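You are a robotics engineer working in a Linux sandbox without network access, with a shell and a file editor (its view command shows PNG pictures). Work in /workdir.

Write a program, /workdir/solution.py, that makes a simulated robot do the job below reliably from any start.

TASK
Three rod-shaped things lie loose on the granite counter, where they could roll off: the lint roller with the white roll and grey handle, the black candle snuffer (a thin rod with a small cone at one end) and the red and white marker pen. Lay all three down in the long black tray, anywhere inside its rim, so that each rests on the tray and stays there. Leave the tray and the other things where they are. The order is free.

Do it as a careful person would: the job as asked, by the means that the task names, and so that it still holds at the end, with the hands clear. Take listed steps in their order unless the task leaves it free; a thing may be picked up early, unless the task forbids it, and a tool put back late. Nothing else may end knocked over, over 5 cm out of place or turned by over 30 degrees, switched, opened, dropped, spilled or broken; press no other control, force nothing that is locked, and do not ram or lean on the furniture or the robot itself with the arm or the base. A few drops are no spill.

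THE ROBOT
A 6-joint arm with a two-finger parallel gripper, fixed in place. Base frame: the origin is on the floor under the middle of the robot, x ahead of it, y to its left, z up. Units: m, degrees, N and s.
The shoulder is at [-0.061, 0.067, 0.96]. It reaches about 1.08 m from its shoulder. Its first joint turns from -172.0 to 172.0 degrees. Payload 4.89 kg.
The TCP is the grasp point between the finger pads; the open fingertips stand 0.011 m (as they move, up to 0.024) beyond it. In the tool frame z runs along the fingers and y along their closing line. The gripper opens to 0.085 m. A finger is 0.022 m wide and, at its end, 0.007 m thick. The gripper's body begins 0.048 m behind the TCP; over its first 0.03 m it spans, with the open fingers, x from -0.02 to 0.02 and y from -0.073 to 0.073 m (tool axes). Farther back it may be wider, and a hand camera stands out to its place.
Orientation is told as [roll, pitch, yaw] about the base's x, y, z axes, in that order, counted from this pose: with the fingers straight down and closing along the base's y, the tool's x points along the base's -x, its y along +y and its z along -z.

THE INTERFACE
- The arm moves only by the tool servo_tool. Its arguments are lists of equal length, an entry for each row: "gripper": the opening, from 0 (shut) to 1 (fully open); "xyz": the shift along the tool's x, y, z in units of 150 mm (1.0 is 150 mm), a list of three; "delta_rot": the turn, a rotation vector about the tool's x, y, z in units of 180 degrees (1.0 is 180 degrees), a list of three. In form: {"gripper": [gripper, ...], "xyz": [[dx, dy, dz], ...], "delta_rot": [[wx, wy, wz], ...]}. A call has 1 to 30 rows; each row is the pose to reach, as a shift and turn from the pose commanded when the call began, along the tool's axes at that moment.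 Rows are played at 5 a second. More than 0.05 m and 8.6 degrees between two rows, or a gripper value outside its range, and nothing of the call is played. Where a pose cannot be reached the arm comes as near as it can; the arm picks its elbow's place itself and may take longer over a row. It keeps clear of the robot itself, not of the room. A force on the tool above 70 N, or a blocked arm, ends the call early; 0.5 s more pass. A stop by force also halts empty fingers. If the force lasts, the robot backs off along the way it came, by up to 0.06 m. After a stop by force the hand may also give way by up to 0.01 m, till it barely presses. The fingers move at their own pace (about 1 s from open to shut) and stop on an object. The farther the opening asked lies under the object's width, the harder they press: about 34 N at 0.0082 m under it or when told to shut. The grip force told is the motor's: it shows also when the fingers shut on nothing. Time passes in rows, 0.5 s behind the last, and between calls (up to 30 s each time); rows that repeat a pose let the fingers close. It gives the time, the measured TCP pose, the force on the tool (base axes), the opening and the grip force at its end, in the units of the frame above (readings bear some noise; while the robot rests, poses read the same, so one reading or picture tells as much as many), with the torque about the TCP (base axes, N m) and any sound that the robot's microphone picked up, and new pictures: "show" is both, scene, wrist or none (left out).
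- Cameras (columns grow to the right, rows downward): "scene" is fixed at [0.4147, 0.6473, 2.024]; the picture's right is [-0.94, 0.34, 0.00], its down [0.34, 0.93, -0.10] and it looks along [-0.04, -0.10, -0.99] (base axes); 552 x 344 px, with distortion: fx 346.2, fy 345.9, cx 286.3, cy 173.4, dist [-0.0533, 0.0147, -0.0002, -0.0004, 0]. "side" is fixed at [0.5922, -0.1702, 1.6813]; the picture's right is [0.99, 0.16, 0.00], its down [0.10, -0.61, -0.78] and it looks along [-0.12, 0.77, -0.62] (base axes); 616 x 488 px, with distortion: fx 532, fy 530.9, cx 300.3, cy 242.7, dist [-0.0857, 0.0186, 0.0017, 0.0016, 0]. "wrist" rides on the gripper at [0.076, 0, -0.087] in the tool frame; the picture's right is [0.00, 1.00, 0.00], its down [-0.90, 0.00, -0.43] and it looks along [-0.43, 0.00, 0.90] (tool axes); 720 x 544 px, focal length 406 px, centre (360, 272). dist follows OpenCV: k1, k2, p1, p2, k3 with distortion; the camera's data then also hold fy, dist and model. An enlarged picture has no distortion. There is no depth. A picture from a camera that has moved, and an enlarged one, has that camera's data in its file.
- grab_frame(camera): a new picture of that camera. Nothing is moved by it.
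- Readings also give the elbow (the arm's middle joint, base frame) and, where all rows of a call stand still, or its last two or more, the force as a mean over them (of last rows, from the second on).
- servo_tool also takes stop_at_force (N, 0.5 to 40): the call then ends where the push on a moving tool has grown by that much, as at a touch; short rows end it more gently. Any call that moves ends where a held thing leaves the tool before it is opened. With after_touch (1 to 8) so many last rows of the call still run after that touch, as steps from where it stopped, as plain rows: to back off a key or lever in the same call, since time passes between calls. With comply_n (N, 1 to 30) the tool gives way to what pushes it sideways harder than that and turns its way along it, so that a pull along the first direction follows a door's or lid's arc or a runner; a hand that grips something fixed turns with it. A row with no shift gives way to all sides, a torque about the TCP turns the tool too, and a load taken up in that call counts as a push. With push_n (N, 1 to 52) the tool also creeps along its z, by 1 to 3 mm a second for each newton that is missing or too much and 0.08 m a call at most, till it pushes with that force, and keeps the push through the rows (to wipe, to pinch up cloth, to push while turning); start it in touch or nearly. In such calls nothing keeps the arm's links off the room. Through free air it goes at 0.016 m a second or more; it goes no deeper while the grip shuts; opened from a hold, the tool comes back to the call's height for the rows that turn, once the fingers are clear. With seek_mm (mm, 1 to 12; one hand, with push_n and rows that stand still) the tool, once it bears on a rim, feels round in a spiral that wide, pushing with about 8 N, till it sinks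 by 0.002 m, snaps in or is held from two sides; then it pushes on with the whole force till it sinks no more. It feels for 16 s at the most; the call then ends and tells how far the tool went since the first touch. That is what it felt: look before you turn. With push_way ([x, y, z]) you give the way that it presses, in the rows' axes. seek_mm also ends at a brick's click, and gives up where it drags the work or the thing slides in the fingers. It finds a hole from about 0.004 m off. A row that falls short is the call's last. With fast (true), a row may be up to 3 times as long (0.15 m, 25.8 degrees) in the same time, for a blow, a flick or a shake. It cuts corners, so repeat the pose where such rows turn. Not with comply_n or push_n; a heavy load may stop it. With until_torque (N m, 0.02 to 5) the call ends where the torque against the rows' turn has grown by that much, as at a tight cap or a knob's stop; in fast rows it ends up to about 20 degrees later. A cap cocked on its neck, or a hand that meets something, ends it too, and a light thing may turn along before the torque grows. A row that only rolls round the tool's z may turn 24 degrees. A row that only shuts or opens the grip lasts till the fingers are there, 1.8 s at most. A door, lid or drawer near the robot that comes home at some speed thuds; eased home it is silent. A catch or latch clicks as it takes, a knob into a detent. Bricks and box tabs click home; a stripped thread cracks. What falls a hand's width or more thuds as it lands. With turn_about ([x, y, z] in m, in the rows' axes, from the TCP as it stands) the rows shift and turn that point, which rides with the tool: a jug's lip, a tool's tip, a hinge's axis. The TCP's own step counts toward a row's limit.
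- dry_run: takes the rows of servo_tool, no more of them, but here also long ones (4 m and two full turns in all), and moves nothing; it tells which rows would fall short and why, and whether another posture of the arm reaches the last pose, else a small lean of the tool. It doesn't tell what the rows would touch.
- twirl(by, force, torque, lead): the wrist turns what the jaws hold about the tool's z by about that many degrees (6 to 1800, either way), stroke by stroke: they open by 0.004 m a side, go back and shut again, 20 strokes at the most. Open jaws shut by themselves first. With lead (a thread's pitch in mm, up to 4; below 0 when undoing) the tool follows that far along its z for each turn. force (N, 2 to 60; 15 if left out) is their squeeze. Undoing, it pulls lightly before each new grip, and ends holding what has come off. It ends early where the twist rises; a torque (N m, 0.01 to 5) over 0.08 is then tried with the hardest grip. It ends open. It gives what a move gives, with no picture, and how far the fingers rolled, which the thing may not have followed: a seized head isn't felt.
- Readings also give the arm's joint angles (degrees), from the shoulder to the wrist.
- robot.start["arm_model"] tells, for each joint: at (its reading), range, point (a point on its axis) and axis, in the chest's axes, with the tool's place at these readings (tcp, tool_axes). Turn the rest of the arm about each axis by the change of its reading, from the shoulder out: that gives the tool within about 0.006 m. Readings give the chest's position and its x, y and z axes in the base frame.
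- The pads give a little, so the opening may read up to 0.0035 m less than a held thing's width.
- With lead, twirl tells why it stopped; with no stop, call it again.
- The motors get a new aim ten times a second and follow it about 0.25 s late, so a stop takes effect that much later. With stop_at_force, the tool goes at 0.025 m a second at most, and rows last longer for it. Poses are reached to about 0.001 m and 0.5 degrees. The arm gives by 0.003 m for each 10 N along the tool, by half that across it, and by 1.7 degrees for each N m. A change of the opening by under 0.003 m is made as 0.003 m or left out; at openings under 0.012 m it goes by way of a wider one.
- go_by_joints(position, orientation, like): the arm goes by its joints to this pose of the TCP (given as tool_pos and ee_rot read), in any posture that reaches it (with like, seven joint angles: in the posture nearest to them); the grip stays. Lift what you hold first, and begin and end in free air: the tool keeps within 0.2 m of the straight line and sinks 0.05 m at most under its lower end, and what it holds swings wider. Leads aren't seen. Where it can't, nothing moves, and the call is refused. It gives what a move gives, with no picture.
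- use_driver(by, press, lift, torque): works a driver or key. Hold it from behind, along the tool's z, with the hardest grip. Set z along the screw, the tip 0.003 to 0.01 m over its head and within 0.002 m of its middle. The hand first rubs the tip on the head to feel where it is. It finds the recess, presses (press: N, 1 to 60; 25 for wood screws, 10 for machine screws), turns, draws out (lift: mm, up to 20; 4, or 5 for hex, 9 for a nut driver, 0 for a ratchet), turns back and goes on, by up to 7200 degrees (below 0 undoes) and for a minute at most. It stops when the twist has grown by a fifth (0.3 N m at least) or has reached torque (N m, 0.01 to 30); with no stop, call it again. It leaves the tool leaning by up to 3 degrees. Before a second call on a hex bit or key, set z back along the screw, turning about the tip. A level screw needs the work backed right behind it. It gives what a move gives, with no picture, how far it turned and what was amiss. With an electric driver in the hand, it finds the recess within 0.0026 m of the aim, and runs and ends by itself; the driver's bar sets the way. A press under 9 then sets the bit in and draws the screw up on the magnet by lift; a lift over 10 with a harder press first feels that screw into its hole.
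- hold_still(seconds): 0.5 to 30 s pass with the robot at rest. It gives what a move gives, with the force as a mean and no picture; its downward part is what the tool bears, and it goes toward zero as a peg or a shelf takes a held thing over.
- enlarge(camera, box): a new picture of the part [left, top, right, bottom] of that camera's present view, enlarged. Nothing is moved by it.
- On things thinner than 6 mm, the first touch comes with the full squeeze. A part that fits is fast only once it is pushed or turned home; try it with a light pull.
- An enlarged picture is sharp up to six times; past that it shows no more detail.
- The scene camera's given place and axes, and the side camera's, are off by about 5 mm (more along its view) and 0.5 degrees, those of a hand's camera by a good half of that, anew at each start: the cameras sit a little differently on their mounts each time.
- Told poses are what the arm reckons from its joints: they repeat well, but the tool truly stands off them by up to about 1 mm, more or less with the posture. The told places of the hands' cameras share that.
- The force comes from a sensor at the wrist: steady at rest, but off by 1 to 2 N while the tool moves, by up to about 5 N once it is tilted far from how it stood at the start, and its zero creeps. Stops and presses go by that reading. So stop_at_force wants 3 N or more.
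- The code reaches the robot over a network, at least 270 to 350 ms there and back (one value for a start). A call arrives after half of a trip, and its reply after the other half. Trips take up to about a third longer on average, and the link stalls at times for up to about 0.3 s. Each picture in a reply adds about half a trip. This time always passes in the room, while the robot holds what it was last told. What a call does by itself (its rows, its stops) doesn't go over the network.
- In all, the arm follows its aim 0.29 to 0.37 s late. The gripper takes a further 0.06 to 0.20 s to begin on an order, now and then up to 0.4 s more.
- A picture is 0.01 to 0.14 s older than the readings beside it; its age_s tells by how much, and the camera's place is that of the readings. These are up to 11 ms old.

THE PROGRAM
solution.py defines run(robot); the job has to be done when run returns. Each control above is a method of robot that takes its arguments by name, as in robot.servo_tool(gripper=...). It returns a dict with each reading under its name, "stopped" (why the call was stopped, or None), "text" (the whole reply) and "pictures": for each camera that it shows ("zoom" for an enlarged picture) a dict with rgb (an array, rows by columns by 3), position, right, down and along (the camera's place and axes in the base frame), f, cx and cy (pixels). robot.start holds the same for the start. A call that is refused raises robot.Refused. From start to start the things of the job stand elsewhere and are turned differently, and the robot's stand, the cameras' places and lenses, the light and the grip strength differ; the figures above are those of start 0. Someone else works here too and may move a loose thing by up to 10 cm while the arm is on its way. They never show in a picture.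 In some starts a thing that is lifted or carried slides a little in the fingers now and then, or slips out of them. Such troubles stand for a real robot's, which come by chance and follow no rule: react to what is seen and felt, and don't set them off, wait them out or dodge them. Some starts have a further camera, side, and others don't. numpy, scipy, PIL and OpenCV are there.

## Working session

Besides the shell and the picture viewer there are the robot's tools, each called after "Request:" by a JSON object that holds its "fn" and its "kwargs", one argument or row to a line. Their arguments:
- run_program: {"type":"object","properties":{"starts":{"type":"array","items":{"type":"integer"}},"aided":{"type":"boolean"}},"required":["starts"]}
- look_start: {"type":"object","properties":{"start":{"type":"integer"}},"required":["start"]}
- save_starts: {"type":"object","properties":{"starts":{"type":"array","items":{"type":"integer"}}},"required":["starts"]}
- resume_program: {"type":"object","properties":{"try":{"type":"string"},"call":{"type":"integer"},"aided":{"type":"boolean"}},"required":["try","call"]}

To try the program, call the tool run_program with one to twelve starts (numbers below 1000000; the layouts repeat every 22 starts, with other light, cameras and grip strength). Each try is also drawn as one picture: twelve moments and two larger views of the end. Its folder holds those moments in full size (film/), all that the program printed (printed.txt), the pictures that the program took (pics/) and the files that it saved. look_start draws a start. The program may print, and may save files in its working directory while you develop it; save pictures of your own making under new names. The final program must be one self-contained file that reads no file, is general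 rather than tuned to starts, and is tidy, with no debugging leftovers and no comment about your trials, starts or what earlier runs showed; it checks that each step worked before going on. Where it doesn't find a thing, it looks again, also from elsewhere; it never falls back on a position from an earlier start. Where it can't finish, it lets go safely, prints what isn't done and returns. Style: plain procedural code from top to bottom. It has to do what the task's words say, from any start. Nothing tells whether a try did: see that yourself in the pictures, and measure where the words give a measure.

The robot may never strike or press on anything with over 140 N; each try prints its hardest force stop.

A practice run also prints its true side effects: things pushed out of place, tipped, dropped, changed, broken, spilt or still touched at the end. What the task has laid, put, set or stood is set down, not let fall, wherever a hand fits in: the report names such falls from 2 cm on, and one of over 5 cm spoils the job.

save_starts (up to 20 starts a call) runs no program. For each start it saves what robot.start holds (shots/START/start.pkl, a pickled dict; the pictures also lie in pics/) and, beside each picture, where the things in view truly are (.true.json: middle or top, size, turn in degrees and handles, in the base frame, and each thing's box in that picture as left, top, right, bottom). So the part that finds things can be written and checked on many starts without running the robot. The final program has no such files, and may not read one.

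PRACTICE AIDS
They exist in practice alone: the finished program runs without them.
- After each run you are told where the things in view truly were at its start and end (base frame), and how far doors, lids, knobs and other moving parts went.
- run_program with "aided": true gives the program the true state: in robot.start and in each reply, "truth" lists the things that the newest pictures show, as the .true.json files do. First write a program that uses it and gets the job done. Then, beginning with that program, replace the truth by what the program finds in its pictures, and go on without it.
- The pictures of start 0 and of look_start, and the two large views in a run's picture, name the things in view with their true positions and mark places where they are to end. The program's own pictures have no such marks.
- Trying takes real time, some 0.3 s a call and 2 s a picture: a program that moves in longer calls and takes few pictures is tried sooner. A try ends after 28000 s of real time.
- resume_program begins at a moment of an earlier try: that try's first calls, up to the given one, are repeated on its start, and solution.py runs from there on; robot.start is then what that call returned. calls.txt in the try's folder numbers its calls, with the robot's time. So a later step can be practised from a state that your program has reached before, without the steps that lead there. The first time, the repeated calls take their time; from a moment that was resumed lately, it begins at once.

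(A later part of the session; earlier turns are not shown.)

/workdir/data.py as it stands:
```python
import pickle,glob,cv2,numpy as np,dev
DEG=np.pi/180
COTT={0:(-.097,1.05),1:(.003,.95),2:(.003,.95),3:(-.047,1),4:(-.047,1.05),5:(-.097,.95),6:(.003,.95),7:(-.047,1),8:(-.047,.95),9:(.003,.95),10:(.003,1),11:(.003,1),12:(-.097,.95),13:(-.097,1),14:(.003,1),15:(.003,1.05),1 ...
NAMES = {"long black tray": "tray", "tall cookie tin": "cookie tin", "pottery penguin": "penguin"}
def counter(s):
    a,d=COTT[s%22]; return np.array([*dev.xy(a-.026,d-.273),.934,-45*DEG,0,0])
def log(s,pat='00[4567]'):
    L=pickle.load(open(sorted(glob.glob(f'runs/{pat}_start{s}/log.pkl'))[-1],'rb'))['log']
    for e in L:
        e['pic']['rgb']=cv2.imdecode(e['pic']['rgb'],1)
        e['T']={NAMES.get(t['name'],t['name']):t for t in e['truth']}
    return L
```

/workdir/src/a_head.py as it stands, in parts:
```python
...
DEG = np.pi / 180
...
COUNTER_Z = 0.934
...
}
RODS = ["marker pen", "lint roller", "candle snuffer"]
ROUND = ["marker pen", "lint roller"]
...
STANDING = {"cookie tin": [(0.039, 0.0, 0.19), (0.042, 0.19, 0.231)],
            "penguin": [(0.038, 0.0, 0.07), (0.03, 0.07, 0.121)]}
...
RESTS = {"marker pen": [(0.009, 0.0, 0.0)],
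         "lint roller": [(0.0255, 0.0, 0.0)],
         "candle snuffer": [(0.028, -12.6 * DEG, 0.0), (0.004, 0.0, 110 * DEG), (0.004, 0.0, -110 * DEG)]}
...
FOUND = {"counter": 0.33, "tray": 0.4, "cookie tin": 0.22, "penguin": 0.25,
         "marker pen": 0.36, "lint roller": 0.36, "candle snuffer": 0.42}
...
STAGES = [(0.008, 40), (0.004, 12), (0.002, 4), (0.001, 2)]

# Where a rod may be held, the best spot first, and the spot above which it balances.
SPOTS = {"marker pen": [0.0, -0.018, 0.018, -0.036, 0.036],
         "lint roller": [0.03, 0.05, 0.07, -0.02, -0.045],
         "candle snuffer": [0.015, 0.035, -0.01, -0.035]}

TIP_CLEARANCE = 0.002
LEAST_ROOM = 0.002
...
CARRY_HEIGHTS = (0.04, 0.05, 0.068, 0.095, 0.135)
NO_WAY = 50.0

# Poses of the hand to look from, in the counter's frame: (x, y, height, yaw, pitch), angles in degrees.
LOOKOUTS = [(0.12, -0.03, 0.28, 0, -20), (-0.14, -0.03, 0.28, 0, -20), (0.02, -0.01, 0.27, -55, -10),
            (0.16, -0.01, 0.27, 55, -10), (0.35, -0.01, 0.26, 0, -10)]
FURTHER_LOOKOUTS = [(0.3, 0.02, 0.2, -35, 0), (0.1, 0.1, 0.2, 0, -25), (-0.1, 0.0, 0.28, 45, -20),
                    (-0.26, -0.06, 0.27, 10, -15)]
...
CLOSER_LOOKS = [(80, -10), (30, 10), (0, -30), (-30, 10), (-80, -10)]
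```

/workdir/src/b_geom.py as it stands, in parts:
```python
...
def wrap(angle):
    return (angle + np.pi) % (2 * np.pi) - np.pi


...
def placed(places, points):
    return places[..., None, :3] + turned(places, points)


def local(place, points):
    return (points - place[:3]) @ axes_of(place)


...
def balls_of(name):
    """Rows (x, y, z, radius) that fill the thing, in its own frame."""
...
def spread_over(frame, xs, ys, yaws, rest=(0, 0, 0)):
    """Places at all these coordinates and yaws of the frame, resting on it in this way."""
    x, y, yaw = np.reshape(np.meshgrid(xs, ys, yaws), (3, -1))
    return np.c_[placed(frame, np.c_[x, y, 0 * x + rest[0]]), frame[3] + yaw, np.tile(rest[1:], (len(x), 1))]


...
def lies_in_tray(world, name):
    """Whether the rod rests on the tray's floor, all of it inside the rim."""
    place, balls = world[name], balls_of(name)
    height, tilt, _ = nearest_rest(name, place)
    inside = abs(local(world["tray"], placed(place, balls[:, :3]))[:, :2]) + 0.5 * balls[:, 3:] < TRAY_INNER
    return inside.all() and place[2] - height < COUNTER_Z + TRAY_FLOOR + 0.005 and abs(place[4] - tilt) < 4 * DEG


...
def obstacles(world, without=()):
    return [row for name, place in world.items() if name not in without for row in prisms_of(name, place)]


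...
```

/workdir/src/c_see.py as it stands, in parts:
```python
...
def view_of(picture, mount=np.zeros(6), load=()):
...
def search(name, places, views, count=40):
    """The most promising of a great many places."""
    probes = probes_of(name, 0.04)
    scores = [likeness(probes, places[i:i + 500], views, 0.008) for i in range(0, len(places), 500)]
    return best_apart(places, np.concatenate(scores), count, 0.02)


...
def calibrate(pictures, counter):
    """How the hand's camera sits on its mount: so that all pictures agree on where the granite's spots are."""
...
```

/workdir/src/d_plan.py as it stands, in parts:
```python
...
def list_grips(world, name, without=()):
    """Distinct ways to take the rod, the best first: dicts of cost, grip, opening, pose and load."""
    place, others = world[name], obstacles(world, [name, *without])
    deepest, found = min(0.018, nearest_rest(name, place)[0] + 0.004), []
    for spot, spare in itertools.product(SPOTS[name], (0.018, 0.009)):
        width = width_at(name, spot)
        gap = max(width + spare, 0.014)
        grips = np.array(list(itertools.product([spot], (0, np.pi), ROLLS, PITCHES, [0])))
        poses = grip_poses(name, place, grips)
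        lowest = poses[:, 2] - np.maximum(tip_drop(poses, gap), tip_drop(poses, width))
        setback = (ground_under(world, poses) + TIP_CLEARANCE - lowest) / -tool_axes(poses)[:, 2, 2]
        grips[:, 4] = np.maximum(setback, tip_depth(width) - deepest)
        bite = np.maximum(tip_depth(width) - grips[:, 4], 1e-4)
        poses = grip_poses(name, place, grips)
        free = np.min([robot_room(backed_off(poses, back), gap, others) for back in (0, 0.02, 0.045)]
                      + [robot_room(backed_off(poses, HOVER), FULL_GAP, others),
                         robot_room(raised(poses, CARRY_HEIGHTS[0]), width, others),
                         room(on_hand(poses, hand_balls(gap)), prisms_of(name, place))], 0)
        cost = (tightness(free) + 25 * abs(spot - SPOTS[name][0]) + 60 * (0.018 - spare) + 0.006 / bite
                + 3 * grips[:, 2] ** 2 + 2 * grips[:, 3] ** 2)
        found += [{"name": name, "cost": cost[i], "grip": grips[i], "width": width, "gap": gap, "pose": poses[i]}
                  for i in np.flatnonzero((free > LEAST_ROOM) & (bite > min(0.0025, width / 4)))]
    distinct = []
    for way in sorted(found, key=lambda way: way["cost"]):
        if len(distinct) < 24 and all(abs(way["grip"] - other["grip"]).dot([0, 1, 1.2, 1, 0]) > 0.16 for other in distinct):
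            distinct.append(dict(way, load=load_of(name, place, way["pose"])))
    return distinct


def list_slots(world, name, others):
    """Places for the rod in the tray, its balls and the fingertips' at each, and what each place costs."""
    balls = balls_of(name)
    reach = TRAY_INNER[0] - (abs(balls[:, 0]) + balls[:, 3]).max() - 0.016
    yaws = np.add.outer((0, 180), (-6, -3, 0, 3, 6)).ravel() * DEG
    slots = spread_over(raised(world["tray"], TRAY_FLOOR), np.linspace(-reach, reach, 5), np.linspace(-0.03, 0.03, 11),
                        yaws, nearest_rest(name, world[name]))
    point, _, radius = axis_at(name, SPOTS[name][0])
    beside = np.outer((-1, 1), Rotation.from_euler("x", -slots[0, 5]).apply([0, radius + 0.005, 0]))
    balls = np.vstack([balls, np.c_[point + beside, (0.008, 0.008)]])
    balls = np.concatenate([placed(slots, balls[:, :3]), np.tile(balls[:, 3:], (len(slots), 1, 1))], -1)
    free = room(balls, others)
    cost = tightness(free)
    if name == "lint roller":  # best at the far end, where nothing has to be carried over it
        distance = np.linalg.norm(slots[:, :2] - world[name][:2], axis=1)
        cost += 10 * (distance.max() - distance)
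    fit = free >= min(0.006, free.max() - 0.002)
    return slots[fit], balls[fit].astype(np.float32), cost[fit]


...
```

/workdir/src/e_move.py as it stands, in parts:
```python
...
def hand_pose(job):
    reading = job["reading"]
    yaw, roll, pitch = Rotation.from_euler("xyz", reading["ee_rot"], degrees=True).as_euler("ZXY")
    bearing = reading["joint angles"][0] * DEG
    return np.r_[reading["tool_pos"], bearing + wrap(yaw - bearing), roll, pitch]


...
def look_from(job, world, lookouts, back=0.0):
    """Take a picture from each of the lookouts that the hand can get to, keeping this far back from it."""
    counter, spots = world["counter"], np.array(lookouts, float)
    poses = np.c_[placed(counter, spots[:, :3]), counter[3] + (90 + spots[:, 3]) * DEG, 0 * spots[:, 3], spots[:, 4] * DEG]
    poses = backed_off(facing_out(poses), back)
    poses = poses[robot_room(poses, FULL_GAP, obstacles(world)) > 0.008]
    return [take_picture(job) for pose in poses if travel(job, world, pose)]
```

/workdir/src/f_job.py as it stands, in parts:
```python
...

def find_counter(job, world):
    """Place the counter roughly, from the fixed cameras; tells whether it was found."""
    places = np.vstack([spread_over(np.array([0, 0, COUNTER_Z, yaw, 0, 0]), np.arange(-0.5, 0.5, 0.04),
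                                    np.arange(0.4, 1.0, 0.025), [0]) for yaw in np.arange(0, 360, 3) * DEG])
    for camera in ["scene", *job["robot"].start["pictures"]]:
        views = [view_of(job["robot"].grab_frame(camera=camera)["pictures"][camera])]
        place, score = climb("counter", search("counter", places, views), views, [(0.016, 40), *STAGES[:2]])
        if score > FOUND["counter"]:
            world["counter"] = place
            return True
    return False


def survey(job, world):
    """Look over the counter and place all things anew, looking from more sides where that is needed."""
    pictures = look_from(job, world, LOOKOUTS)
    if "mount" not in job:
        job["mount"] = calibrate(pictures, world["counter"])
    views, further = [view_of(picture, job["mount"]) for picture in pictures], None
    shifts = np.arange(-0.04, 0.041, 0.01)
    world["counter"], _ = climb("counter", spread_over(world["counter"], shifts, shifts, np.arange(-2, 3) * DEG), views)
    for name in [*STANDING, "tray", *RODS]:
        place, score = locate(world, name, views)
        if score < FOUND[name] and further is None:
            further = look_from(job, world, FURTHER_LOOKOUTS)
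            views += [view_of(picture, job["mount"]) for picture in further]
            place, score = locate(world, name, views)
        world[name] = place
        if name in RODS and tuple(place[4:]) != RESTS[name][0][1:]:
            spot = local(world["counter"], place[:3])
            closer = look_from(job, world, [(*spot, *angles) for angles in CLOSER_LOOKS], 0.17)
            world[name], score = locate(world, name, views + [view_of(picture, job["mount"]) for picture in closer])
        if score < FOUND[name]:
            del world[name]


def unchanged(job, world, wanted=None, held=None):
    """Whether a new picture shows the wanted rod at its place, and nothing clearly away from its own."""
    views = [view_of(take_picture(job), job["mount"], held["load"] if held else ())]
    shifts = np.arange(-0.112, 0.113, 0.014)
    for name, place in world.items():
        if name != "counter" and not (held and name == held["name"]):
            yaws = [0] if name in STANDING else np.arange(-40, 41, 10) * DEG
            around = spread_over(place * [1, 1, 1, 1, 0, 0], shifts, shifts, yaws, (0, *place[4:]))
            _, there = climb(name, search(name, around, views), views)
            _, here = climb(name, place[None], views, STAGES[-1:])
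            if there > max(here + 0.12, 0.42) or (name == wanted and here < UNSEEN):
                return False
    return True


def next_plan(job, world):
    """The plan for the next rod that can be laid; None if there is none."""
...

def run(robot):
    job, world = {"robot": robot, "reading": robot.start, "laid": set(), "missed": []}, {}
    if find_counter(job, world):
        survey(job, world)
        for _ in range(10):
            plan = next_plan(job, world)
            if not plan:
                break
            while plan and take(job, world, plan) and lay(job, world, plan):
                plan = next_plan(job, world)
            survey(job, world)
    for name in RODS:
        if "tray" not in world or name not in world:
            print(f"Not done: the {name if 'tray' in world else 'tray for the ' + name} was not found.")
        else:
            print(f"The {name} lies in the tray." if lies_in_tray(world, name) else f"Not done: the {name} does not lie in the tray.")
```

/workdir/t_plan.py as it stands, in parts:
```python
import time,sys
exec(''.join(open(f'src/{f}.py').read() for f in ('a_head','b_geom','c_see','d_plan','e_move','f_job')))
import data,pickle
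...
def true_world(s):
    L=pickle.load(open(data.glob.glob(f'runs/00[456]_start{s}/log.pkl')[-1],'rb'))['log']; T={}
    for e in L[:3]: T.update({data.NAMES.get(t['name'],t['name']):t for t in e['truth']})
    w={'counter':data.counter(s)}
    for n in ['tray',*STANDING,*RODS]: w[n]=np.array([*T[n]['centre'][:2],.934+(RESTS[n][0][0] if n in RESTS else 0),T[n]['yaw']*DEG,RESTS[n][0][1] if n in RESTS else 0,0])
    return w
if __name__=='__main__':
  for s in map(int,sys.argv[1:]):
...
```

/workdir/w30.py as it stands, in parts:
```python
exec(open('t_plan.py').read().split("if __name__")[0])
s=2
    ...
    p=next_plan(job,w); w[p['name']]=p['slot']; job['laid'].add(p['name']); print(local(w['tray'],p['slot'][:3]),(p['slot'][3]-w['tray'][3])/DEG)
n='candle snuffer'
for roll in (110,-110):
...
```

```bash
cd /workdir && cat > w31.py <<'E'
src=''.join(open(f'src/{f}.py').read() for f in ('a_head','b_geom','c_see','d_plan','e_move','f_job'))
import sys
src=src.replace('RODS = ["marker pen", "lint roller", "candle snuffer"]','RODS = ["marker pen", "candle snuffer", "lint roller"]')
if sys.argv[1]=='near': src=src.replace("cost += 10 * (distance.max() - distance)","cost += 10 * (distance - distance.min())")
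else: src=src.replace("cost += 10 * (distance.max() - distance)","pass")
exec(src)
exec("import time\n"+open('t_plan.py').read().split("\n",2)[2].split("if __name__")[0])
def show(w,p):
    g=p['grip']; return f'{p["name"][:4]} c={p["cost"]:.1f} s={g[0]:.3f} r={g[2]/DEG:.0f}>{p["goal"][4]/DEG:.0f} p={g[3]/DEG:.0f} h={max(q[2] for q in p["route"])-p["pose"][2]:.3f} {local(w["tray"],p["slot"][:3])[:2]}'
def finish(w,job,n=10):
    out='';stuck=0
    for k in range(n):
        p=next_plan(job,w)
        if p is None:
            if all(lies_in_tray(w,n) for n in RODS): return out+' DONE'
            stuck+=1; out+=' -- '
            if stuck==2: return out+' FAIL'
            job['laid'].clear(); continue
        out+=' | '+show(w,p); w[p['name']]=p['slot']; job['laid'].add(p['name'])
    return out
for s in range(0,22):
    w=true_world(s); job={'laid':set(),'missed':[]}
    a=finish(w,job,1); w1=dict(w); l1=set(job['laid'])
    print(s,a+finish(w,job),flush=True)
    for roll in (110,-110) if s%3==0 else ():
        W=dict(w1); W['candle snuffer']=np.r_[placed(w['counter'],[[-.1,.04,.004]])[0],w1['candle snuffer'][3]+.2,0,roll*DEG]
        print('      ',roll,finish(W,dict(job,laid=set(l1))),flush=True)
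E
export OMP_NUM_THREADS=1 OPENBLAS_NUM_THREADS=1; (python w31.py near > v/o1.txt 2>&1 &  python w31.py any > v/o2.txt 2>&1; wait); cat v/o1.txt v/o2.txt
```

```text
0  | mark c=7.0 s=0.000 r=0>0 p=0 h=0.040 [ 0.105 -0.018] | cand c=5.4 s=0.015 r=-7>-7 p=-10 h=0.046 [0.065 0.03 ] | lint c=3.3 s=0.030 r=21>0 p=10 h=0.041 [-0.058  0.006] DONE
       110  | cand c=14.4 s=0.015 r=0>0 p=0 h=0.041 [-0.065  0.024] | lint c=6.2 s=0.030 r=-21>0 p=-20 h=0.051 [0. 0.] DONE
       -110  | cand c=18.5 s=0.015 r=0>0 p=0 h=0.041 [-0.065 -0.012] | lint c=12.1 s=0.070 r=-21>0 p=-40 h=0.051 [-0.     0.018] DONE
1  | mark c=5.5 s=0.000 r=0>0 p=0 h=0.040 [ 0.105 -0.018] | cand c=3.4 s=0.015 r=0>0 p=-10 h=0.046 [0.065 0.03 ] | lint c=1.6 s=0.030 r=-14>0 p=10 h=0.040 [-0.058  0.   ] DONE
2  | mark c=6.1 s=0.000 r=0>0 p=0 h=0.040 [ 0.105 -0.018] | cand c=3.9 s=0.015 r=0>0 p=-10 h=0.046 [0.065 0.03 ] | lint c=2.1 s=0.030 r=-7>-7 p=0 h=0.040 [-0.058  0.   ] DONE
3  | mark c=10.4 s=0.000 r=0>0 p=-20 h=0.040 [-0.053 -0.018] | cand c=7.2 s=0.015 r=0>0 p=-20 h=0.046 [-0.065  0.03 ] | lint c=4.3 s=0.030 r=0>0 p=-20 h=0.041 [ 0.058 -0.   ] DONE
       110  | cand c=23.2 s=0.015 r=0>-0 p=0 h=0.041 [ 0.065 -0.006] | lint c=11.5 s=-0.020 r=42>0 p=-20 h=0.044 [-0.     0.024] DONE
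       -110  | cand c=17.5 s=0.015 r=0>0 p=0 h=0.041 [0.065 0.024] --  | mark c=20.1 s=0.000 r=0>0 p=-20 h=0.036 [-0.053 -0.024] | cand c=17.1 s=0.015 r=0>-0 p=0 h=0.037 [0.065 0.024] --  FAIL
4  | mark c=6.5 s=0.000 r=0>0 p=0 h=0.040 [ 0.105 -0.018] | cand c=5.3 s=0.015 r=7>7 p=0 h=0.046 [0.065 0.03 ] | lint c=3.1 s=0.030 r=-21>0 p=0 h=0.040 [-0.058  0.006] DONE
5  | mark c=7.4 s=0.000 r=7>-7 p=0 h=0.040 [ 0.105 -0.018] | cand c=3.9 s=0.015 r=0>0 p=-10 h=0.046 [0.065 0.03 ] | lint c=2.1 s=0.030 r=-14>0 p=-10 h=0.040 [-0.058  0.   ] DONE
6  | mark c=6.7 s=0.000 r=0>0 p=0 h=0.040 [ 0.105 -0.018] | cand c=4.4 s=0.015 r=0>0 p=0 h=0.046 [0.065 0.03 ] | lint c=1.9 s=0.030 r=14>0 p=-10 h=0.040 [-0.058  0.   ] DONE
       110  | cand c=12.1 s=0.015 r=0>0 p=0 h=0.041 [-0.065  0.024] | lint c=4.5 s=0.030 r=14>14 p=-10 h=0.050 [0. 0.] DONE
       -110  | cand c=17.0 s=0.015 r=0>0 p=0 h=0.041 [-0.065 -0.012] | lint c=12.2 s=0.070 r=-28>0 p=-30 h=0.071 [-0.     0.018] DONE
7  | mark c=5.0 s=0.000 r=0>0 p=0 h=0.040 [0.105 0.018] | cand c=3.7 s=0.015 r=0>0 p=-10 h=0.046 [ 0.065 -0.03 ] | lint c=1.9 s=0.030 r=-7>0 p=-10 h=0.040 [-0.058  0.   ] DONE
8  | mark c=5.3 s=0.000 r=0>0 p=0 h=0.040 [ 0.105 -0.018] | cand c=3.3 s=0.015 r=0>0 p=-10 h=0.046 [0.065 0.03 ] | lint c=1.6 s=0.030 r=-7>7 p=10 h=0.040 [-0.058  0.   ] DONE
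9  | mark c=6.5 s=0.018 r=7>-7 p=0 h=0.040 [ 0.105 -0.018] | cand c=4.1 s=0.015 r=0>0 p=-10 h=0.056 [0.065 0.03 ] | lint c=1.9 s=0.030 r=-14>0 p=-10 h=0.040 [-0.058  0.   ] DONE
       110  | cand c=17.9 s=-0.010 r=0>0 p=0 h=0.051 [-0.033 -0.012] --  | mark c=54.1 s=0.000 r=0>0 p=0 h=0.036 [-0.105  0.018] | cand c=13.8 s=0.015 r=0>0 p=0 h=0.037 [ 0.065 -0.024] | lint c=6.2 s=0.030 r=-14>0 p=-10 h=0.040 [-0.    -0.006] DONE
       -110  | cand c=19.1 s=-0.010 r=0>0 p=0 h=0.051 [-0.065 -0.012] | lint c=9.8 s=-0.020 r=-28>0 p=-30 h=0.041 [-0.     0.018] DONE
10  | mark c=5.3 s=0.000 r=0>0 p=0 h=0.040 [ 0.105 -0.018] | cand c=5.3 s=0.035 r=7>7 p=10 h=0.046 [0.065 0.03 ] | lint c=1.5 s=0.030 r=-7>7 p=10 h=0.040 [-0.058  0.   ] DONE
11  | mark c=9.7 s=0.000 r=0>0 p=-20 h=0.040 [0.105 0.018] | cand c=6.9 s=0.035 r=0>0 p=0 h=0.046 [ 0.033 -0.03 ] | lint c=5.1 s=0.030 r=-14>-14 p=-20 h=0.041 [-0.058  0.   ] DONE
12  | mark c=6.0 s=0.000 r=0>0 p=0 h=0.040 [ 0.105 -0.018] | cand c=3.8 s=0.015 r=0>0 p=0 h=0.046 [0.065 0.03 ] | lint c=2.1 s=0.030 r=-7>-7 p=0 h=0.040 [-0.058  0.   ] DONE
       110  | cand c=14.1 s=0.015 r=0>0 p=0 h=0.041 [-0.065  0.024] | lint c=4.8 s=0.030 r=-7>7 p=-10 h=0.050 [0. 0.] DONE
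       -110  | cand c=17.9 s=0.015 r=0>0 p=0 h=0.041 [-0.065 -0.012] --  | mark c=19.4 s=-0.018 r=-14>14 p=0 h=0.036 [-0.053  0.024] | cand c=9.9 s=0.015 r=0>0 p=0 h=0.037 [-0.065 -0.024] | lint c=3.4 s=0.030 r=7>7 p=0 h=0.070 [ 0.058 -0.   ] DONE
13  | mark c=6.2 s=0.000 r=0>0 p=0 h=0.040 [ 0.105 -0.018] | cand c=4.0 s=0.015 r=0>0 p=0 h=0.046 [0.065 0.03 ] | lint c=2.3 s=0.030 r=14>0 p=-10 h=0.040 [-0.058  0.   ] DONE
14  | mark c=6.9 s=0.036 r=0>0 p=0 h=0.040 [ 0.105 -0.018] | cand c=4.2 s=0.015 r=0>0 p=0 h=0.046 [0.065 0.03 ] | lint c=2.4 s=0.030 r=-14>0 p=-10 h=0.040 [-0.058  0.   ] DONE
15  | mark c=6.8 s=0.000 r=0>0 p=0 h=0.040 [ 0.105 -0.018] | cand c=4.7 s=0.035 r=-7>-7 p=10 h=0.046 [0.065 0.03 ] | lint c=2.6 s=0.030 r=-21>0 p=0 h=0.040 [-0.058  0.   ] DONE
       110  | cand c=14.2 s=0.015 r=0>0 p=0 h=0.041 [-0.065  0.024] | lint c=5.4 s=0.030 r=-21>0 p=-20 h=0.051 [0. 0.] DONE
       -110  | cand c=18.0 s=0.015 r=0>0 p=0 h=0.041 [-0.065 -0.012] | lint c=12.1 s=0.070 r=-21>0 p=-40 h=0.051 [-0.     0.018] DONE
16  | mark c=8.3 s=-0.036 r=0>0 p=0 h=0.040 [-0.105  0.018] | cand c=6.4 s=0.015 r=7>7 p=0 h=0.046 [-0.065 -0.03 ] | lint c=4.4 s=0.030 r=-21>0 p=0 h=0.070 [ 0.058 -0.006] DONE
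17  | mark c=5.5 s=0.000 r=0>0 p=0 h=0.040 [ 0.105 -0.018] | cand c=4.1 s=0.015 r=0>0 p=-10 h=0.046 [0.065 0.03 ] | lint c=2.2 s=0.030 r=-14>-14 p=10 h=0.040 [-0.058  0.006] DONE
18  | mark c=6.0 s=0.000 r=7>-7 p=0 h=0.040 [ 0.105 -0.018] | cand c=4.0 s=0.015 r=0>0 p=-10 h=0.056 [0.065 0.03 ] | lint c=1.8 s=0.030 r=0>0 p=0 h=0.040 [-0.058  0.   ] DONE
       110  | cand c=14.6 s=0.015 r=0>0 p=0 h=0.051 [-0.065  0.024] | lint c=4.2 s=0.030 r=14>-14 p=0 h=0.040 [0. 0.] DONE
       -110  | cand c=18.4 s=0.015 r=0>0 p=0 h=0.051 [-0.065 -0.012] --  | mark c=19.8 s=-0.018 r=-14>14 p=0 h=0.036 [-0.053  0.024] | cand c=10.3 s=0.015 r=0>0 p=0 h=0.037 [-0.065 -0.024] | lint c=3.9 s=0.030 r=14>14 p=0 h=0.070 [ 0.058 -0.   ] DONE
19  | mark c=8.2 s=-0.018 r=0>0 p=-10 h=0.040 [ 0.105 -0.018] | cand c=4.5 s=0.015 r=-7>-7 p=0 h=0.046 [0.065 0.03 ] | lint c=2.6 s=0.030 r=-21>0 p=0 h=0.040 [-0.058  0.   ] DONE
20  | mark c=6.2 s=0.000 r=0>0 p=0 h=0.040 [ 0.105 -0.018] | cand c=4.0 s=0.015 r=0>0 p=-10 h=0.046 [0.065 0.03 ] | lint c=2.2 s=0.030 r=-7>-7 p=-10 h=0.040 [-0.058  0.   ] DONE
21  | mark c=6.2 s=0.000 r=0>0 p=0 h=0.040 [ 0.105 -0.018] | cand c=4.0 s=0.015 r=0>0 p=-10 h=0.046 [0.065 0.03 ] | lint c=2.2 s=0.030 r=-7>-7 p=-10 h=0.040 [-0.058  0.   ] DONE
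       110  | cand c=13.9 s=0.015 r=0>0 p=0 h=0.041 [-0.065  0.024] | lint c=4.7 s=0.030 r=14>-14 p=0 h=0.040 [0. 0.] DONE
       -110  | cand c=18.1 s=0.015 r=0>0 p=0 h=0.041 [-0.065 -0.012] --  | mark c=19.7 s=0.000 r=0>0 p=10 h=0.036 [-0.053  0.024] | cand c=10.1 s=0.015 r=0>0 p=0 h=0.037 [-0.065 -0.024] | lint c=3.6 s=0.030 r=-14>-14 p=0 h=0.070 [ 0.058 -0.   ] DONE
0  | mark c=7.0 s=0.000 r=0>0 p=0 h=0.040 [ 0.105 -0.018] | cand c=5.3 s=0.015 r=-7>-7 p=-10 h=0.046 [0.065 0.03 ] | lint c=3.2 s=0.030 r=21>0 p=10 h=0.041 [-0.058  0.006] DONE
       110  | cand c=13.8 s=0.015 r=0>0 p=0 h=0.041 [-0.065  0.024] | lint c=5.6 s=0.030 r=-21>0 p=-20 h=0.051 [0. 0.] DONE
       -110  | cand c=18.1 s=0.015 r=0>0 p=0 h=0.041 [-0.065 -0.012] | lint c=11.5 s=0.070 r=-21>0 p=-40 h=0.051 [-0.     0.018] DONE
1  | mark c=5.3 s=0.000 r=0>0 p=0 h=0.040 [ 0.105 -0.018] | cand c=3.3 s=0.015 r=0>0 p=-10 h=0.046 [0.065 0.03 ] | lint c=1.5 s=0.030 r=-14>0 p=10 h=0.040 [-0.058  0.   ] DONE
2  | mark c=6.0 s=0.000 r=0>0 p=0 h=0.040 [ 0.105 -0.018] | cand c=3.8 s=0.015 r=0>0 p=-10 h=0.046 [0.065 0.03 ] | lint c=2.0 s=0.030 r=-7>-7 p=0 h=0.040 [-0.058  0.   ] DONE
3  | mark c=9.7 s=0.000 r=0>0 p=-20 h=0.040 [-0.053 -0.018] | cand c=6.5 s=0.015 r=0>0 p=-20 h=0.046 [-0.065  0.03 ] | lint c=3.7 s=0.030 r=0>0 p=-20 h=0.041 [ 0.058 -0.   ] DONE
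       110  | cand c=22.5 s=0.015 r=0>-0 p=0 h=0.041 [ 0.065 -0.006] | lint c=10.9 s=-0.020 r=42>0 p=-20 h=0.044 [-0.     0.024] DONE
       -110  | cand c=16.9 s=0.015 r=0>0 p=0 h=0.041 [0.065 0.024] --  | mark c=19.7 s=0.000 r=0>0 p=-20 h=0.036 [-0.053 -0.024] | cand c=16.6 s=0.015 r=0>-0 p=0 h=0.037 [0.065 0.024] --  FAIL
4  | mark c=6.1 s=0.000 r=0>0 p=0 h=0.040 [-0.105 -0.018] | cand c=4.4 s=0.015 r=0>0 p=10 h=0.046 [-0.065  0.03 ] | lint c=1.7 s=0.030 r=-21>0 p=10 h=0.041 [ 0.058 -0.   ] DONE
5  | mark c=7.3 s=0.000 r=7>-7 p=0 h=0.040 [ 0.105 -0.018] | cand c=3.8 s=0.015 r=0>0 p=-10 h=0.046 [0.065 0.03 ] | lint c=2.0 s=0.030 r=-14>0 p=-10 h=0.040 [-0.058  0.   ] DONE
6  | mark c=5.9 s=0.000 r=0>0 p=0 h=0.040 [-0.105 -0.018] | cand c=3.6 s=0.015 r=0>0 p=0 h=0.046 [-0.065  0.03 ] | lint c=2.5 s=0.030 r=14>-14 p=-10 h=0.040 [ 0.058 -0.   ] DONE
       110  | cand c=17.5 s=0.015 r=0>0 p=0 h=0.041 [ 0.065 -0.012] | lint c=7.8 s=0.030 r=28>0 p=-10 h=0.042 [-0.     0.018] DONE
       -110  | cand c=12.0 s=0.015 r=0>0 p=0 h=0.041 [0.065 0.024] | lint c=3.7 s=0.030 r=14>-14 p=-10 h=0.040 [0. 0.] DONE
7  | mark c=5.0 s=0.000 r=0>0 p=0 h=0.040 [0.105 0.018] | cand c=3.7 s=0.015 r=0>0 p=-10 h=0.046 [ 0.065 -0.03 ] | lint c=1.9 s=0.030 r=-7>0 p=-10 h=0.040 [-0.058  0.   ] DONE
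8  | mark c=5.1 s=0.000 r=0>0 p=0 h=0.040 [ 0.105 -0.018] | cand c=3.2 s=0.015 r=0>0 p=-10 h=0.046 [0.065 0.03 ] | lint c=1.4 s=0.030 r=-7>7 p=10 h=0.040 [-0.058  0.   ] DONE
9  | mark c=6.5 s=0.018 r=7>-7 p=0 h=0.040 [ 0.105 -0.018] | cand c=4.0 s=0.015 r=0>0 p=-10 h=0.056 [0.065 0.03 ] | lint c=1.8 s=0.030 r=-14>0 p=-10 h=0.040 [-0.058  0.   ] DONE
       110  | cand c=17.9 s=-0.010 r=0>0 p=0 h=0.051 [-0.033 -0.012] --  | mark c=54.1 s=0.000 r=0>0 p=0 h=0.036 [-0.105  0.018] | cand c=13.2 s=0.015 r=0>0 p=0 h=0.037 [ 0.065 -0.024] | lint c=5.6 s=0.030 r=-14>0 p=-10 h=0.040 [-0.    -0.006] DONE
       -110  | cand c=18.7 s=-0.010 r=0>0 p=0 h=0.051 [-0.065 -0.012] | lint c=9.2 s=-0.020 r=-28>0 p=-30 h=0.041 [-0.     0.018] DONE
10  | mark c=5.3 s=0.000 r=0>0 p=0 h=0.040 [ 0.105 -0.018] | cand c=5.3 s=0.035 r=7>7 p=10 h=0.046 [0.065 0.03 ] | lint c=1.4 s=0.030 r=-7>7 p=10 h=0.040 [-0.058  0.   ] DONE
11  | mark c=9.6 s=0.000 r=0>0 p=-20 h=0.040 [0.105 0.018] | cand c=6.7 s=0.035 r=0>0 p=0 h=0.046 [ 0.033 -0.03 ] | lint c=4.9 s=0.030 r=-14>-14 p=-20 h=0.041 [-0.058  0.   ] DONE
12  | mark c=5.9 s=0.000 r=0>0 p=0 h=0.040 [-0.105 -0.018] | cand c=3.7 s=0.015 r=0>0 p=0 h=0.046 [-0.065  0.03 ] | lint c=2.2 s=0.030 r=7>-7 p=0 h=0.070 [ 0.058 -0.   ] DONE
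       110  | cand c=16.0 s=0.015 r=0>0 p=0 h=0.041 [ 0.065 -0.012] | lint c=7.5 s=0.070 r=14>0 p=-20 h=0.041 [-0.     0.018] DONE
       -110  | cand c=10.7 s=0.015 r=0>0 p=0 h=0.041 [0.065 0.024] | lint c=2.9 s=0.030 r=7>7 p=0 h=0.040 [0. 0.] DONE
13  | mark c=6.2 s=0.000 r=0>0 p=0 h=0.040 [ 0.105 -0.018] | cand c=3.9 s=0.015 r=0>0 p=0 h=0.046 [0.065 0.03 ] | lint c=2.2 s=0.030 r=14>0 p=-10 h=0.040 [-0.058  0.   ] DONE
14  | mark c=6.7 s=0.036 r=0>0 p=0 h=0.040 [-0.105 -0.018] | cand c=3.9 s=0.015 r=0>0 p=0 h=0.046 [-0.065  0.03 ] | lint c=2.5 s=0.030 r=14>0 p=10 h=0.070 [ 0.058 -0.   ] DONE
15  | mark c=6.7 s=0.000 r=0>0 p=0 h=0.040 [ 0.105 -0.018] | cand c=4.6 s=0.035 r=-7>-7 p=10 h=0.046 [0.065 0.03 ] | lint c=2.5 s=0.030 r=-21>0 p=0 h=0.040 [-0.058  0.   ] DONE
       110  | cand c=13.6 s=0.015 r=0>0 p=0 h=0.041 [-0.065  0.024] | lint c=4.8 s=0.030 r=-21>0 p=-20 h=0.051 [0. 0.] DONE
       -110  | cand c=17.6 s=0.015 r=0>0 p=0 h=0.041 [-0.065 -0.012] | lint c=11.5 s=0.070 r=-21>0 p=-40 h=0.051 [-0.     0.018] DONE
16  | mark c=7.1 s=-0.036 r=0>0 p=0 h=0.040 [-0.105  0.018] | cand c=5.3 s=0.015 r=7>7 p=0 h=0.046 [-0.065 -0.03 ] | lint c=3.2 s=0.030 r=-21>0 p=0 h=0.070 [ 0.058 -0.006] DONE
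17  | mark c=5.3 s=0.000 r=0>0 p=0 h=0.040 [ 0.105 -0.018] | cand c=3.9 s=0.015 r=0>0 p=-10 h=0.046 [0.065 0.03 ] | lint c=2.1 s=0.030 r=-14>-14 p=10 h=0.040 [-0.058  0.006] DONE
18  | mark c=6.0 s=0.000 r=7>-7 p=0 h=0.040 [ 0.105 -0.018] | cand c=4.0 s=0.015 r=0>0 p=-10 h=0.056 [0.065 0.03 ] | lint c=1.8 s=0.030 r=0>0 p=0 h=0.040 [-0.058  0.   ] DONE
       110  | cand c=14.0 s=0.015 r=0>0 p=0 h=0.051 [-0.065  0.024] | lint c=3.6 s=0.030 r=14>-14 p=0 h=0.040 [0. 0.] DONE
       -110  | cand c=18.1 s=0.015 r=0>0 p=0 h=0.051 [-0.065 -0.012] --  | mark c=18.7 s=-0.018 r=-14>14 p=0 h=0.036 [-0.053  0.024] | cand c=9.1 s=0.015 r=0>0 p=0 h=0.037 [-0.065 -0.024] | lint c=2.8 s=0.030 r=14>14 p=0 h=0.070 [ 0.058 -0.   ] DONE
19  | mark c=7.4 s=-0.018 r=0>0 p=-10 h=0.040 [-0.105  0.018] | cand c=5.4 s=0.015 r=-7>-7 p=0 h=0.046 [-0.065 -0.03 ] | lint c=3.2 s=0.030 r=21>0 p=0 h=0.070 [ 0.058 -0.006] DONE
20  | mark c=6.1 s=0.000 r=0>0 p=0 h=0.040 [ 0.105 -0.018] | cand c=3.9 s=0.015 r=0>0 p=-10 h=0.046 [0.065 0.03 ] | lint c=2.1 s=0.030 r=-7>-7 p=-10 h=0.040 [-0.058  0.   ] DONE
21  | mark c=6.1 s=0.000 r=0>0 p=0 h=0.040 [ 0.105 -0.018] | cand c=4.0 s=0.015 r=0>0 p=-10 h=0.046 [0.065 0.03 ] | lint c=2.2 s=0.030 r=-7>-7 p=-10 h=0.040 [-0.058  0.   ] DONE
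       110  | cand c=13.3 s=0.015 r=0>0 p=0 h=0.041 [-0.065  0.024] | lint c=4.0 s=0.030 r=14>-14 p=0 h=0.040 [0. 0.] DONE
       -110  | cand c=17.7 s=0.015 r=0>0 p=0 h=0.041 [-0.065 -0.012] --  | mark c=18.5 s=0.000 r=0>0 p=10 h=0.036 [-0.053  0.024] | cand c=8.9 s=0.015 r=0>0 p=0 h=0.037 [-0.065 -0.024] | lint c=2.4 s=0.030 r=-14>-14 p=0 h=0.070 [ 0.058 -0.   ] DONE
```

```bash
cd /workdir && rm -rf src_v3 && cp -r src src_v3 && python - <<'E'
s=open('src/a_head.py').read()
s=s.replace('RODS = ["marker pen", "lint roller", "candle snuffer"]','RODS = ["marker pen", "candle snuffer", "lint roller"]')
s=s.replace('[0.015, 0.035, -0.01, -0.035]','[0.015, 0.035, -0.01, -0.035, -0.075]')
s=s.replace('TIP_CLEARANCE = 0.002','TIP_CLEARANCE = 0.0015')
s=s.replace("# Where a rod may be held, the best spot first, and the spot above which it balances.","# The spots along each rod where it may be held, the best first.")
s=s.replace("NO_WAY = 50.0\n","NO_WAY = 50.0\nROUNDS = 15\n")
open('src/a_head.py','w').write(s)
s=open('src/d_plan.py').read()
s=s.replace("(bite > min(0.0025, width / 4)))]","(bite > 0.0015))]")
s=s.replace("# best at the far end, where nothing has to be carried over it","# best at the near end, so that it need not pass over the others")
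s=s.replace("cost += 10 * (distance.max() - distance)","cost += 10 * (distance - distance.min())")
open('src/d_plan.py','w').write(s)
s=open('src/e_move.py').read()
s=s.replace("obstacles(world)) > 0.008]","obstacles(world)) > 0.005]")
open('src/e_move.py','w').write(s)
s=open('src/b_geom.py').read()
s=s.replace('''    place, balls = world[name], balls_of(name)
    height, tilt, _''','''    if name not in world or "tray" not in world:
        return False
    place, balls = world[name], balls_of(name)
    height, tilt, _''')
open('src/b_geom.py','w').write(s)
s=open('src/f_job.py').read()
a=s.index('def find_counter'); b=s.index('def unchanged')
s=s[:a]+'''def find_counter(job, world):
    """Place the counter roughly, without moving; tells whether it was found."""
    robot, views = job["robot"], []
    places = np.vstack([spread_over(np.array([0, 0, COUNTER_Z, yaw, 0, 0]), np.arange(-0.3, 0.31, 0.03),
                                    np.arange(0.4, 1.0, 0.025), [0]) for yaw in np.arange(0, 360, 3) * DEG])
    for camera in ["scene", *robot.start["pictures"]]:
        views.append(view_of(robot.grab_frame(camera=camera)["pictures"][camera]))
        place, score = climb("counter", search("counter", places, views), views, [(0.016, 40), *STAGES[:2]])
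        if score > FOUND["counter"]:
            world["counter"] = place
            return True
    return False


def survey(job, world):
    """Look over the counter and place all things anew, looking from more sides where that is needed."""
    pictures = look_from(job, world, LOOKOUTS) or [take_picture(job)]
    first = "mount" not in job
    if first:
        job["mount"] = calibrate(pictures, world["counter"])
    views, further = [view_of(picture, job["mount"]) for picture in pictures], None
    if first:
        shifts = np.arange(-0.04, 0.041, 0.01)
        world["counter"], _ = climb("counter", spread_over(world["counter"], shifts, shifts, np.arange(-2, 3) * DEG), views)
    for name in [*STANDING, "tray", *RODS]:
        place, score = locate(world, name, views)
        if score < FOUND[name] and further is None:
            further = look_from(job, world, FURTHER_LOOKOUTS)
            views += [view_of(picture, job["mount"]) for picture in further]
            place, score = locate(world, name, views)
        world[name] = place
        if name in RODS and tuple(place[4:]) != RESTS[name][0][1:]:
            spot = local(world["counter"], place[:3])
            closer = look_from(job, world, [(*spot, *angles) for angles in CLOSER_LOOKS], 0.17)
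            world[name], score = locate(world, name, views + [view_of(picture, job["mount"]) for picture in closer])
        if score < FOUND[name]:
            del world[name]


'''+s[b:]
a=s.index('def run(robot)')
s=s[:a]+'''def run(robot):
    job, world = {"robot": robot, "reading": robot.start, "laid": set(), "missed": []}, {}
    if not find_counter(job, world):
        print("Not done: the counter was not found, so nothing was laid in the tray.")
        return
    survey(job, world)
    stuck = 0
    for _ in range(ROUNDS):
        plan = next_plan(job, world)
        if not plan:
            stuck += 1
            if stuck > 3 or all(lies_in_tray(world, name) for name in RODS):
                break
            if stuck > 1:  # what is in the tray may be in the way, so it is laid anew
                job["laid"].clear()
        while plan and take(job, world, plan) and lay(job, world, plan):
            plan = next_plan(job, world)
        survey(job, world)
    for name in ["tray", *RODS]:
        if name not in world:
            print(f"Not done: the {name} was not found.")
        elif name in RODS:
            print(f"The {name} lies in the tray." if lies_in_tray(world, name) else f"Not done: the {name} does not lie in the tray.")
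'''
open('src/f_job.py','w').write(s)
E
cat > src/x_log.py <<'E'
import pickle, time
np.set_printoptions(precision=4, suppress=True, linewidth=200)
NAMES = {"long black tray": "tray", "tall cookie tin": "cookie tin", "pottery penguin": "penguin"}
LOG, TAG, TRUTH = [], ["start"], {}
TRACE = open('trace.txt', 'w')


def say(*a):
    print(*a, file=TRACE, flush=True)


def brief(world):
    c = world["counter"]
    return "; ".join(f"{n[:4]} {(local(c, p[:3]) * 1000).round()} {(np.r_[wrap(p[3] - c[3]), p[4], wrap(p[5])] / DEG).round()}" for n, p in world.items() if n != "counter")


def traced(f):
    def g(job, *a, **k):
        what = k.get("wanted") or (k.get("held") and "held " + k["held"]["name"]) or ""
        TAG.append(f.__name__ + " " + what); t = time.process_time(); n0 = len(LOG); SCORES.clear()
        out = f(job, *a, **k)
        TAG.pop(); r = job["reading"]; shown = out
        if isinstance(out, dict):
            shown = f'{out["name"]} c={out["cost"]:.1f} grip {out["grip"]} gap {out["gap"]:.3f} pose {out["pose"]} slot {local(a[0]["tray"], out["slot"][:3])[:2]} h {max(p[2] for p in out["route"]) - out["pose"][2]:.3f}'
        if f.__name__ == "survey":
            shown = f"pics {n0}-{len(LOG)} " + brief(a[0]) + " scores " + " ".join(f"{n[:4]} {s:.2f}" for n, s in LOCATED)
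            LOCATED.clear()
        if f.__name__ == "unchanged":
            shown = f"{out} pic {n0} " + " ".join(f"{a[0][:4]} {b[1]:.2f}/{a[1]:.2f}" for a, b in zip(SCORES[::2], SCORES[1::2]))
        say(" " * len(TAG) + f"[{r['time_s']}] {f.__name__} {what} -> {shown} | gap {r['finger_gap']} F {r['contact_force']} z {r['tool_pos'][2]} cpu {time.process_time() - t:.1f}")
        return out
    return g


_take_picture, _play, _run, _climb, _locate = take_picture, play, run, climb, locate
SCORES, LOCATED = [], []


def climb(name, *a, **k):
    out = _climb(name, *a, **k)
    SCORES.append((name, out[1]))
    return out


def locate(world, name, views):
    out = _locate(world, name, views)
    LOCATED.append((name, out[1]))
    return out


def take_picture(job):
    r = job["robot"].grab_frame(camera="wrist")
    p = dict(r["pictures"]["wrist"], pose=hand_pose(job), gap=job["reading"]["finger_gap"])
    TRUTH.update({NAMES.get(t["name"], t["name"]): t for t in r.get("truth", [])})
    LOG.append(dict(tag=TAG[-1], pic=dict(p, rgb=cv2.imencode(".png", p["rgb"])[1]), truth=r.get("truth", []), pose=p["pose"], gap=p["gap"],
                    world={k: np.array(v) for k, v in WORLD[0].items()}))
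    return p


def play(job, poses, gaps, **options):
    out = _play(job, poses, gaps, **options)
    if not out:
        say("      stopped:", str(job["reading"]["stopped"])[:60], job["reading"]["contact_force"], "short by", (poses[-1] - hand_pose(job))[:3])
    return out


WORLD, JOB = [{}], [{}]
_find_counter = find_counter


def find_counter(job, world):
    WORLD[0], JOB[0] = world, job
    return _find_counter(job, world)


def run(robot):
    global survey, unchanged, next_plan, take, lay, set_down, put_back
    survey, unchanged, next_plan, take, lay, set_down, put_back = map(traced, (survey, unchanged, next_plan, take, lay, set_down, put_back))
    try:
        _run(robot)
    finally:
        pickle.dump(dict(log=LOG, world=WORLD[0], mount=JOB[0].get("mount")), open("log.pkl", "wb"))
E
./build.sh x_log
```

```text
1100 solution.py
```

Request:
{"fn": "run_program", "kwargs": {
  "starts": [0,3,5,9]
}}

```text
start 0: the program ran to its end; ended at 183 s after 74 calls; force stops 0; side effects: none; picture: runs/009_start0/film.png
truly, at the start (base frame, m): candle snuffer middle [0.349, 0.839, 0.956], turned -45.0 degrees; black tray top [0.7, 0.502, 0.938], turned -45.0 degrees; lint roller middle [0.492, 0.851, 0.96], turned -45.0 degrees; marker pen middle [0.472, 0.718, 0.943], turned -171.0 degrees
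truly, at the end (base frame, m): candle snuffer middle [0.769, 0.477, 0.96], turned -48.0 degrees; black tray top [0.7, 0.502, 0.938], turned -45.0 degrees; lint roller middle [0.666, 0.546, 0.964], turned 135.0 degrees; marker pen middle [0.764, 0.416, 0.947], turned 141.0 degrees; long black tray middle [0.7, 0.502, 0.945], turned -45.0 degrees; pottery penguin middle [0.756, 0.584, 0.994], turned -75.0 degrees
The marker pen lies in the tray.
The candle snuffer lies in the tray.
The lint roller lies in the tray.

start 3: the program ran to its end; ended at 265 s after 110 calls; force stops 0; side effects: none; picture: runs/009_start3/film.png
truly, at the start (base frame, m): candle snuffer middle [0.382, 0.695, 0.956], turned 129.0 degrees; black tray top [0.643, 0.605, 0.938], turned -138.0 degrees; lint roller middle [0.541, 0.835, 0.96], turned -136.0 degrees; marker pen middle [0.554, 0.684, 0.943], turned -113.0 degrees
truly, at the end (base frame, m): candle snuffer middle [0.708, 0.624, 0.96], turned 45.0 degrees; black tray top [0.643, 0.605, 0.938], turned -137.0 degrees; lint roller middle [0.6, 0.566, 0.964], turned -140.0 degrees; marker pen middle [0.708, 0.691, 0.947], turned -144.0 degrees; pottery penguin middle [0.751, 0.518, 0.994], turned -75.0 degrees; long black tray middle [0.643, 0.605, 0.945], turned -137.0 degrees
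The marker pen lies in the tray.
The candle snuffer lies in the tray.
The lint roller lies in the tray.

start 5: the program ran to its end; ended at 227 s after 90 calls; force stops 0; side effects: none; picture: runs/009_start5/film.png
truly, at the start (base frame, m): candle snuffer middle [0.282, 0.765, 0.956], turned -45.0 degrees; black tray top [0.633, 0.428, 0.938], turned -45.0 degrees; lint roller middle [0.472, 0.776, 0.96], turned -112.0 degrees; marker pen middle [0.501, 0.646, 0.943], turned 58.0 degrees; cookie tin lid middle [0.272, 0.859, 1.155], turned -45.0 degrees
truly, at the end (base frame, m): candle snuffer middle [0.66, 0.361, 0.96], turned -42.0 degrees; black tray top [0.633, 0.428, 0.938], turned -45.0 degrees; lint roller middle [0.594, 0.469, 0.964], turned 132.0 degrees; marker pen middle [0.711, 0.381, 0.947], turned 129.0 degrees; long black tray middle [0.633, 0.428, 0.945], turned -45.0 degrees; pottery penguin middle [0.688, 0.511, 0.994], turned -75.0 degrees
The marker pen lies in the tray.
The candle snuffer lies in the tray.
The lint roller lies in the tray.

start 9: the program ran to its end; ended at 186 s after 73 calls; force stops 0; side effects: none; picture: runs/009_start9/film.png
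truly, at the start (base frame, m): candle snuffer middle [0.36, 0.687, 0.956], turned -45.0 degrees; black tray top [0.711, 0.35, 0.938], turned -45.0 degrees; lint roller middle [0.519, 0.626, 0.96], turned 46.0 degrees; marker pen middle [0.576, 0.577, 0.943], turned 26.0 degrees; long black tray middle [0.711, 0.35, 0.945], turned -45.0 degrees; pottery penguin middle [0.767, 0.432, 0.994], turned -75.0 degrees
truly, at the end (base frame, m): candle snuffer middle [0.779, 0.324, 0.96], turned -49.0 degrees; black tray top [0.711, 0.35, 0.938], turned -45.0 degrees; lint roller middle [0.671, 0.393, 0.964], turned 138.0 degrees; marker pen middle [0.772, 0.262, 0.947], turned -39.0 degrees; long black tray middle [0.711, 0.35, 0.945], turned -45.0 degrees; pottery penguin middle [0.767, 0.432, 0.994], turned -75.0 degrees
The marker pen lies in the tray.
The candle snuffer lies in the tray.
The lint roller lies in the tray.
```

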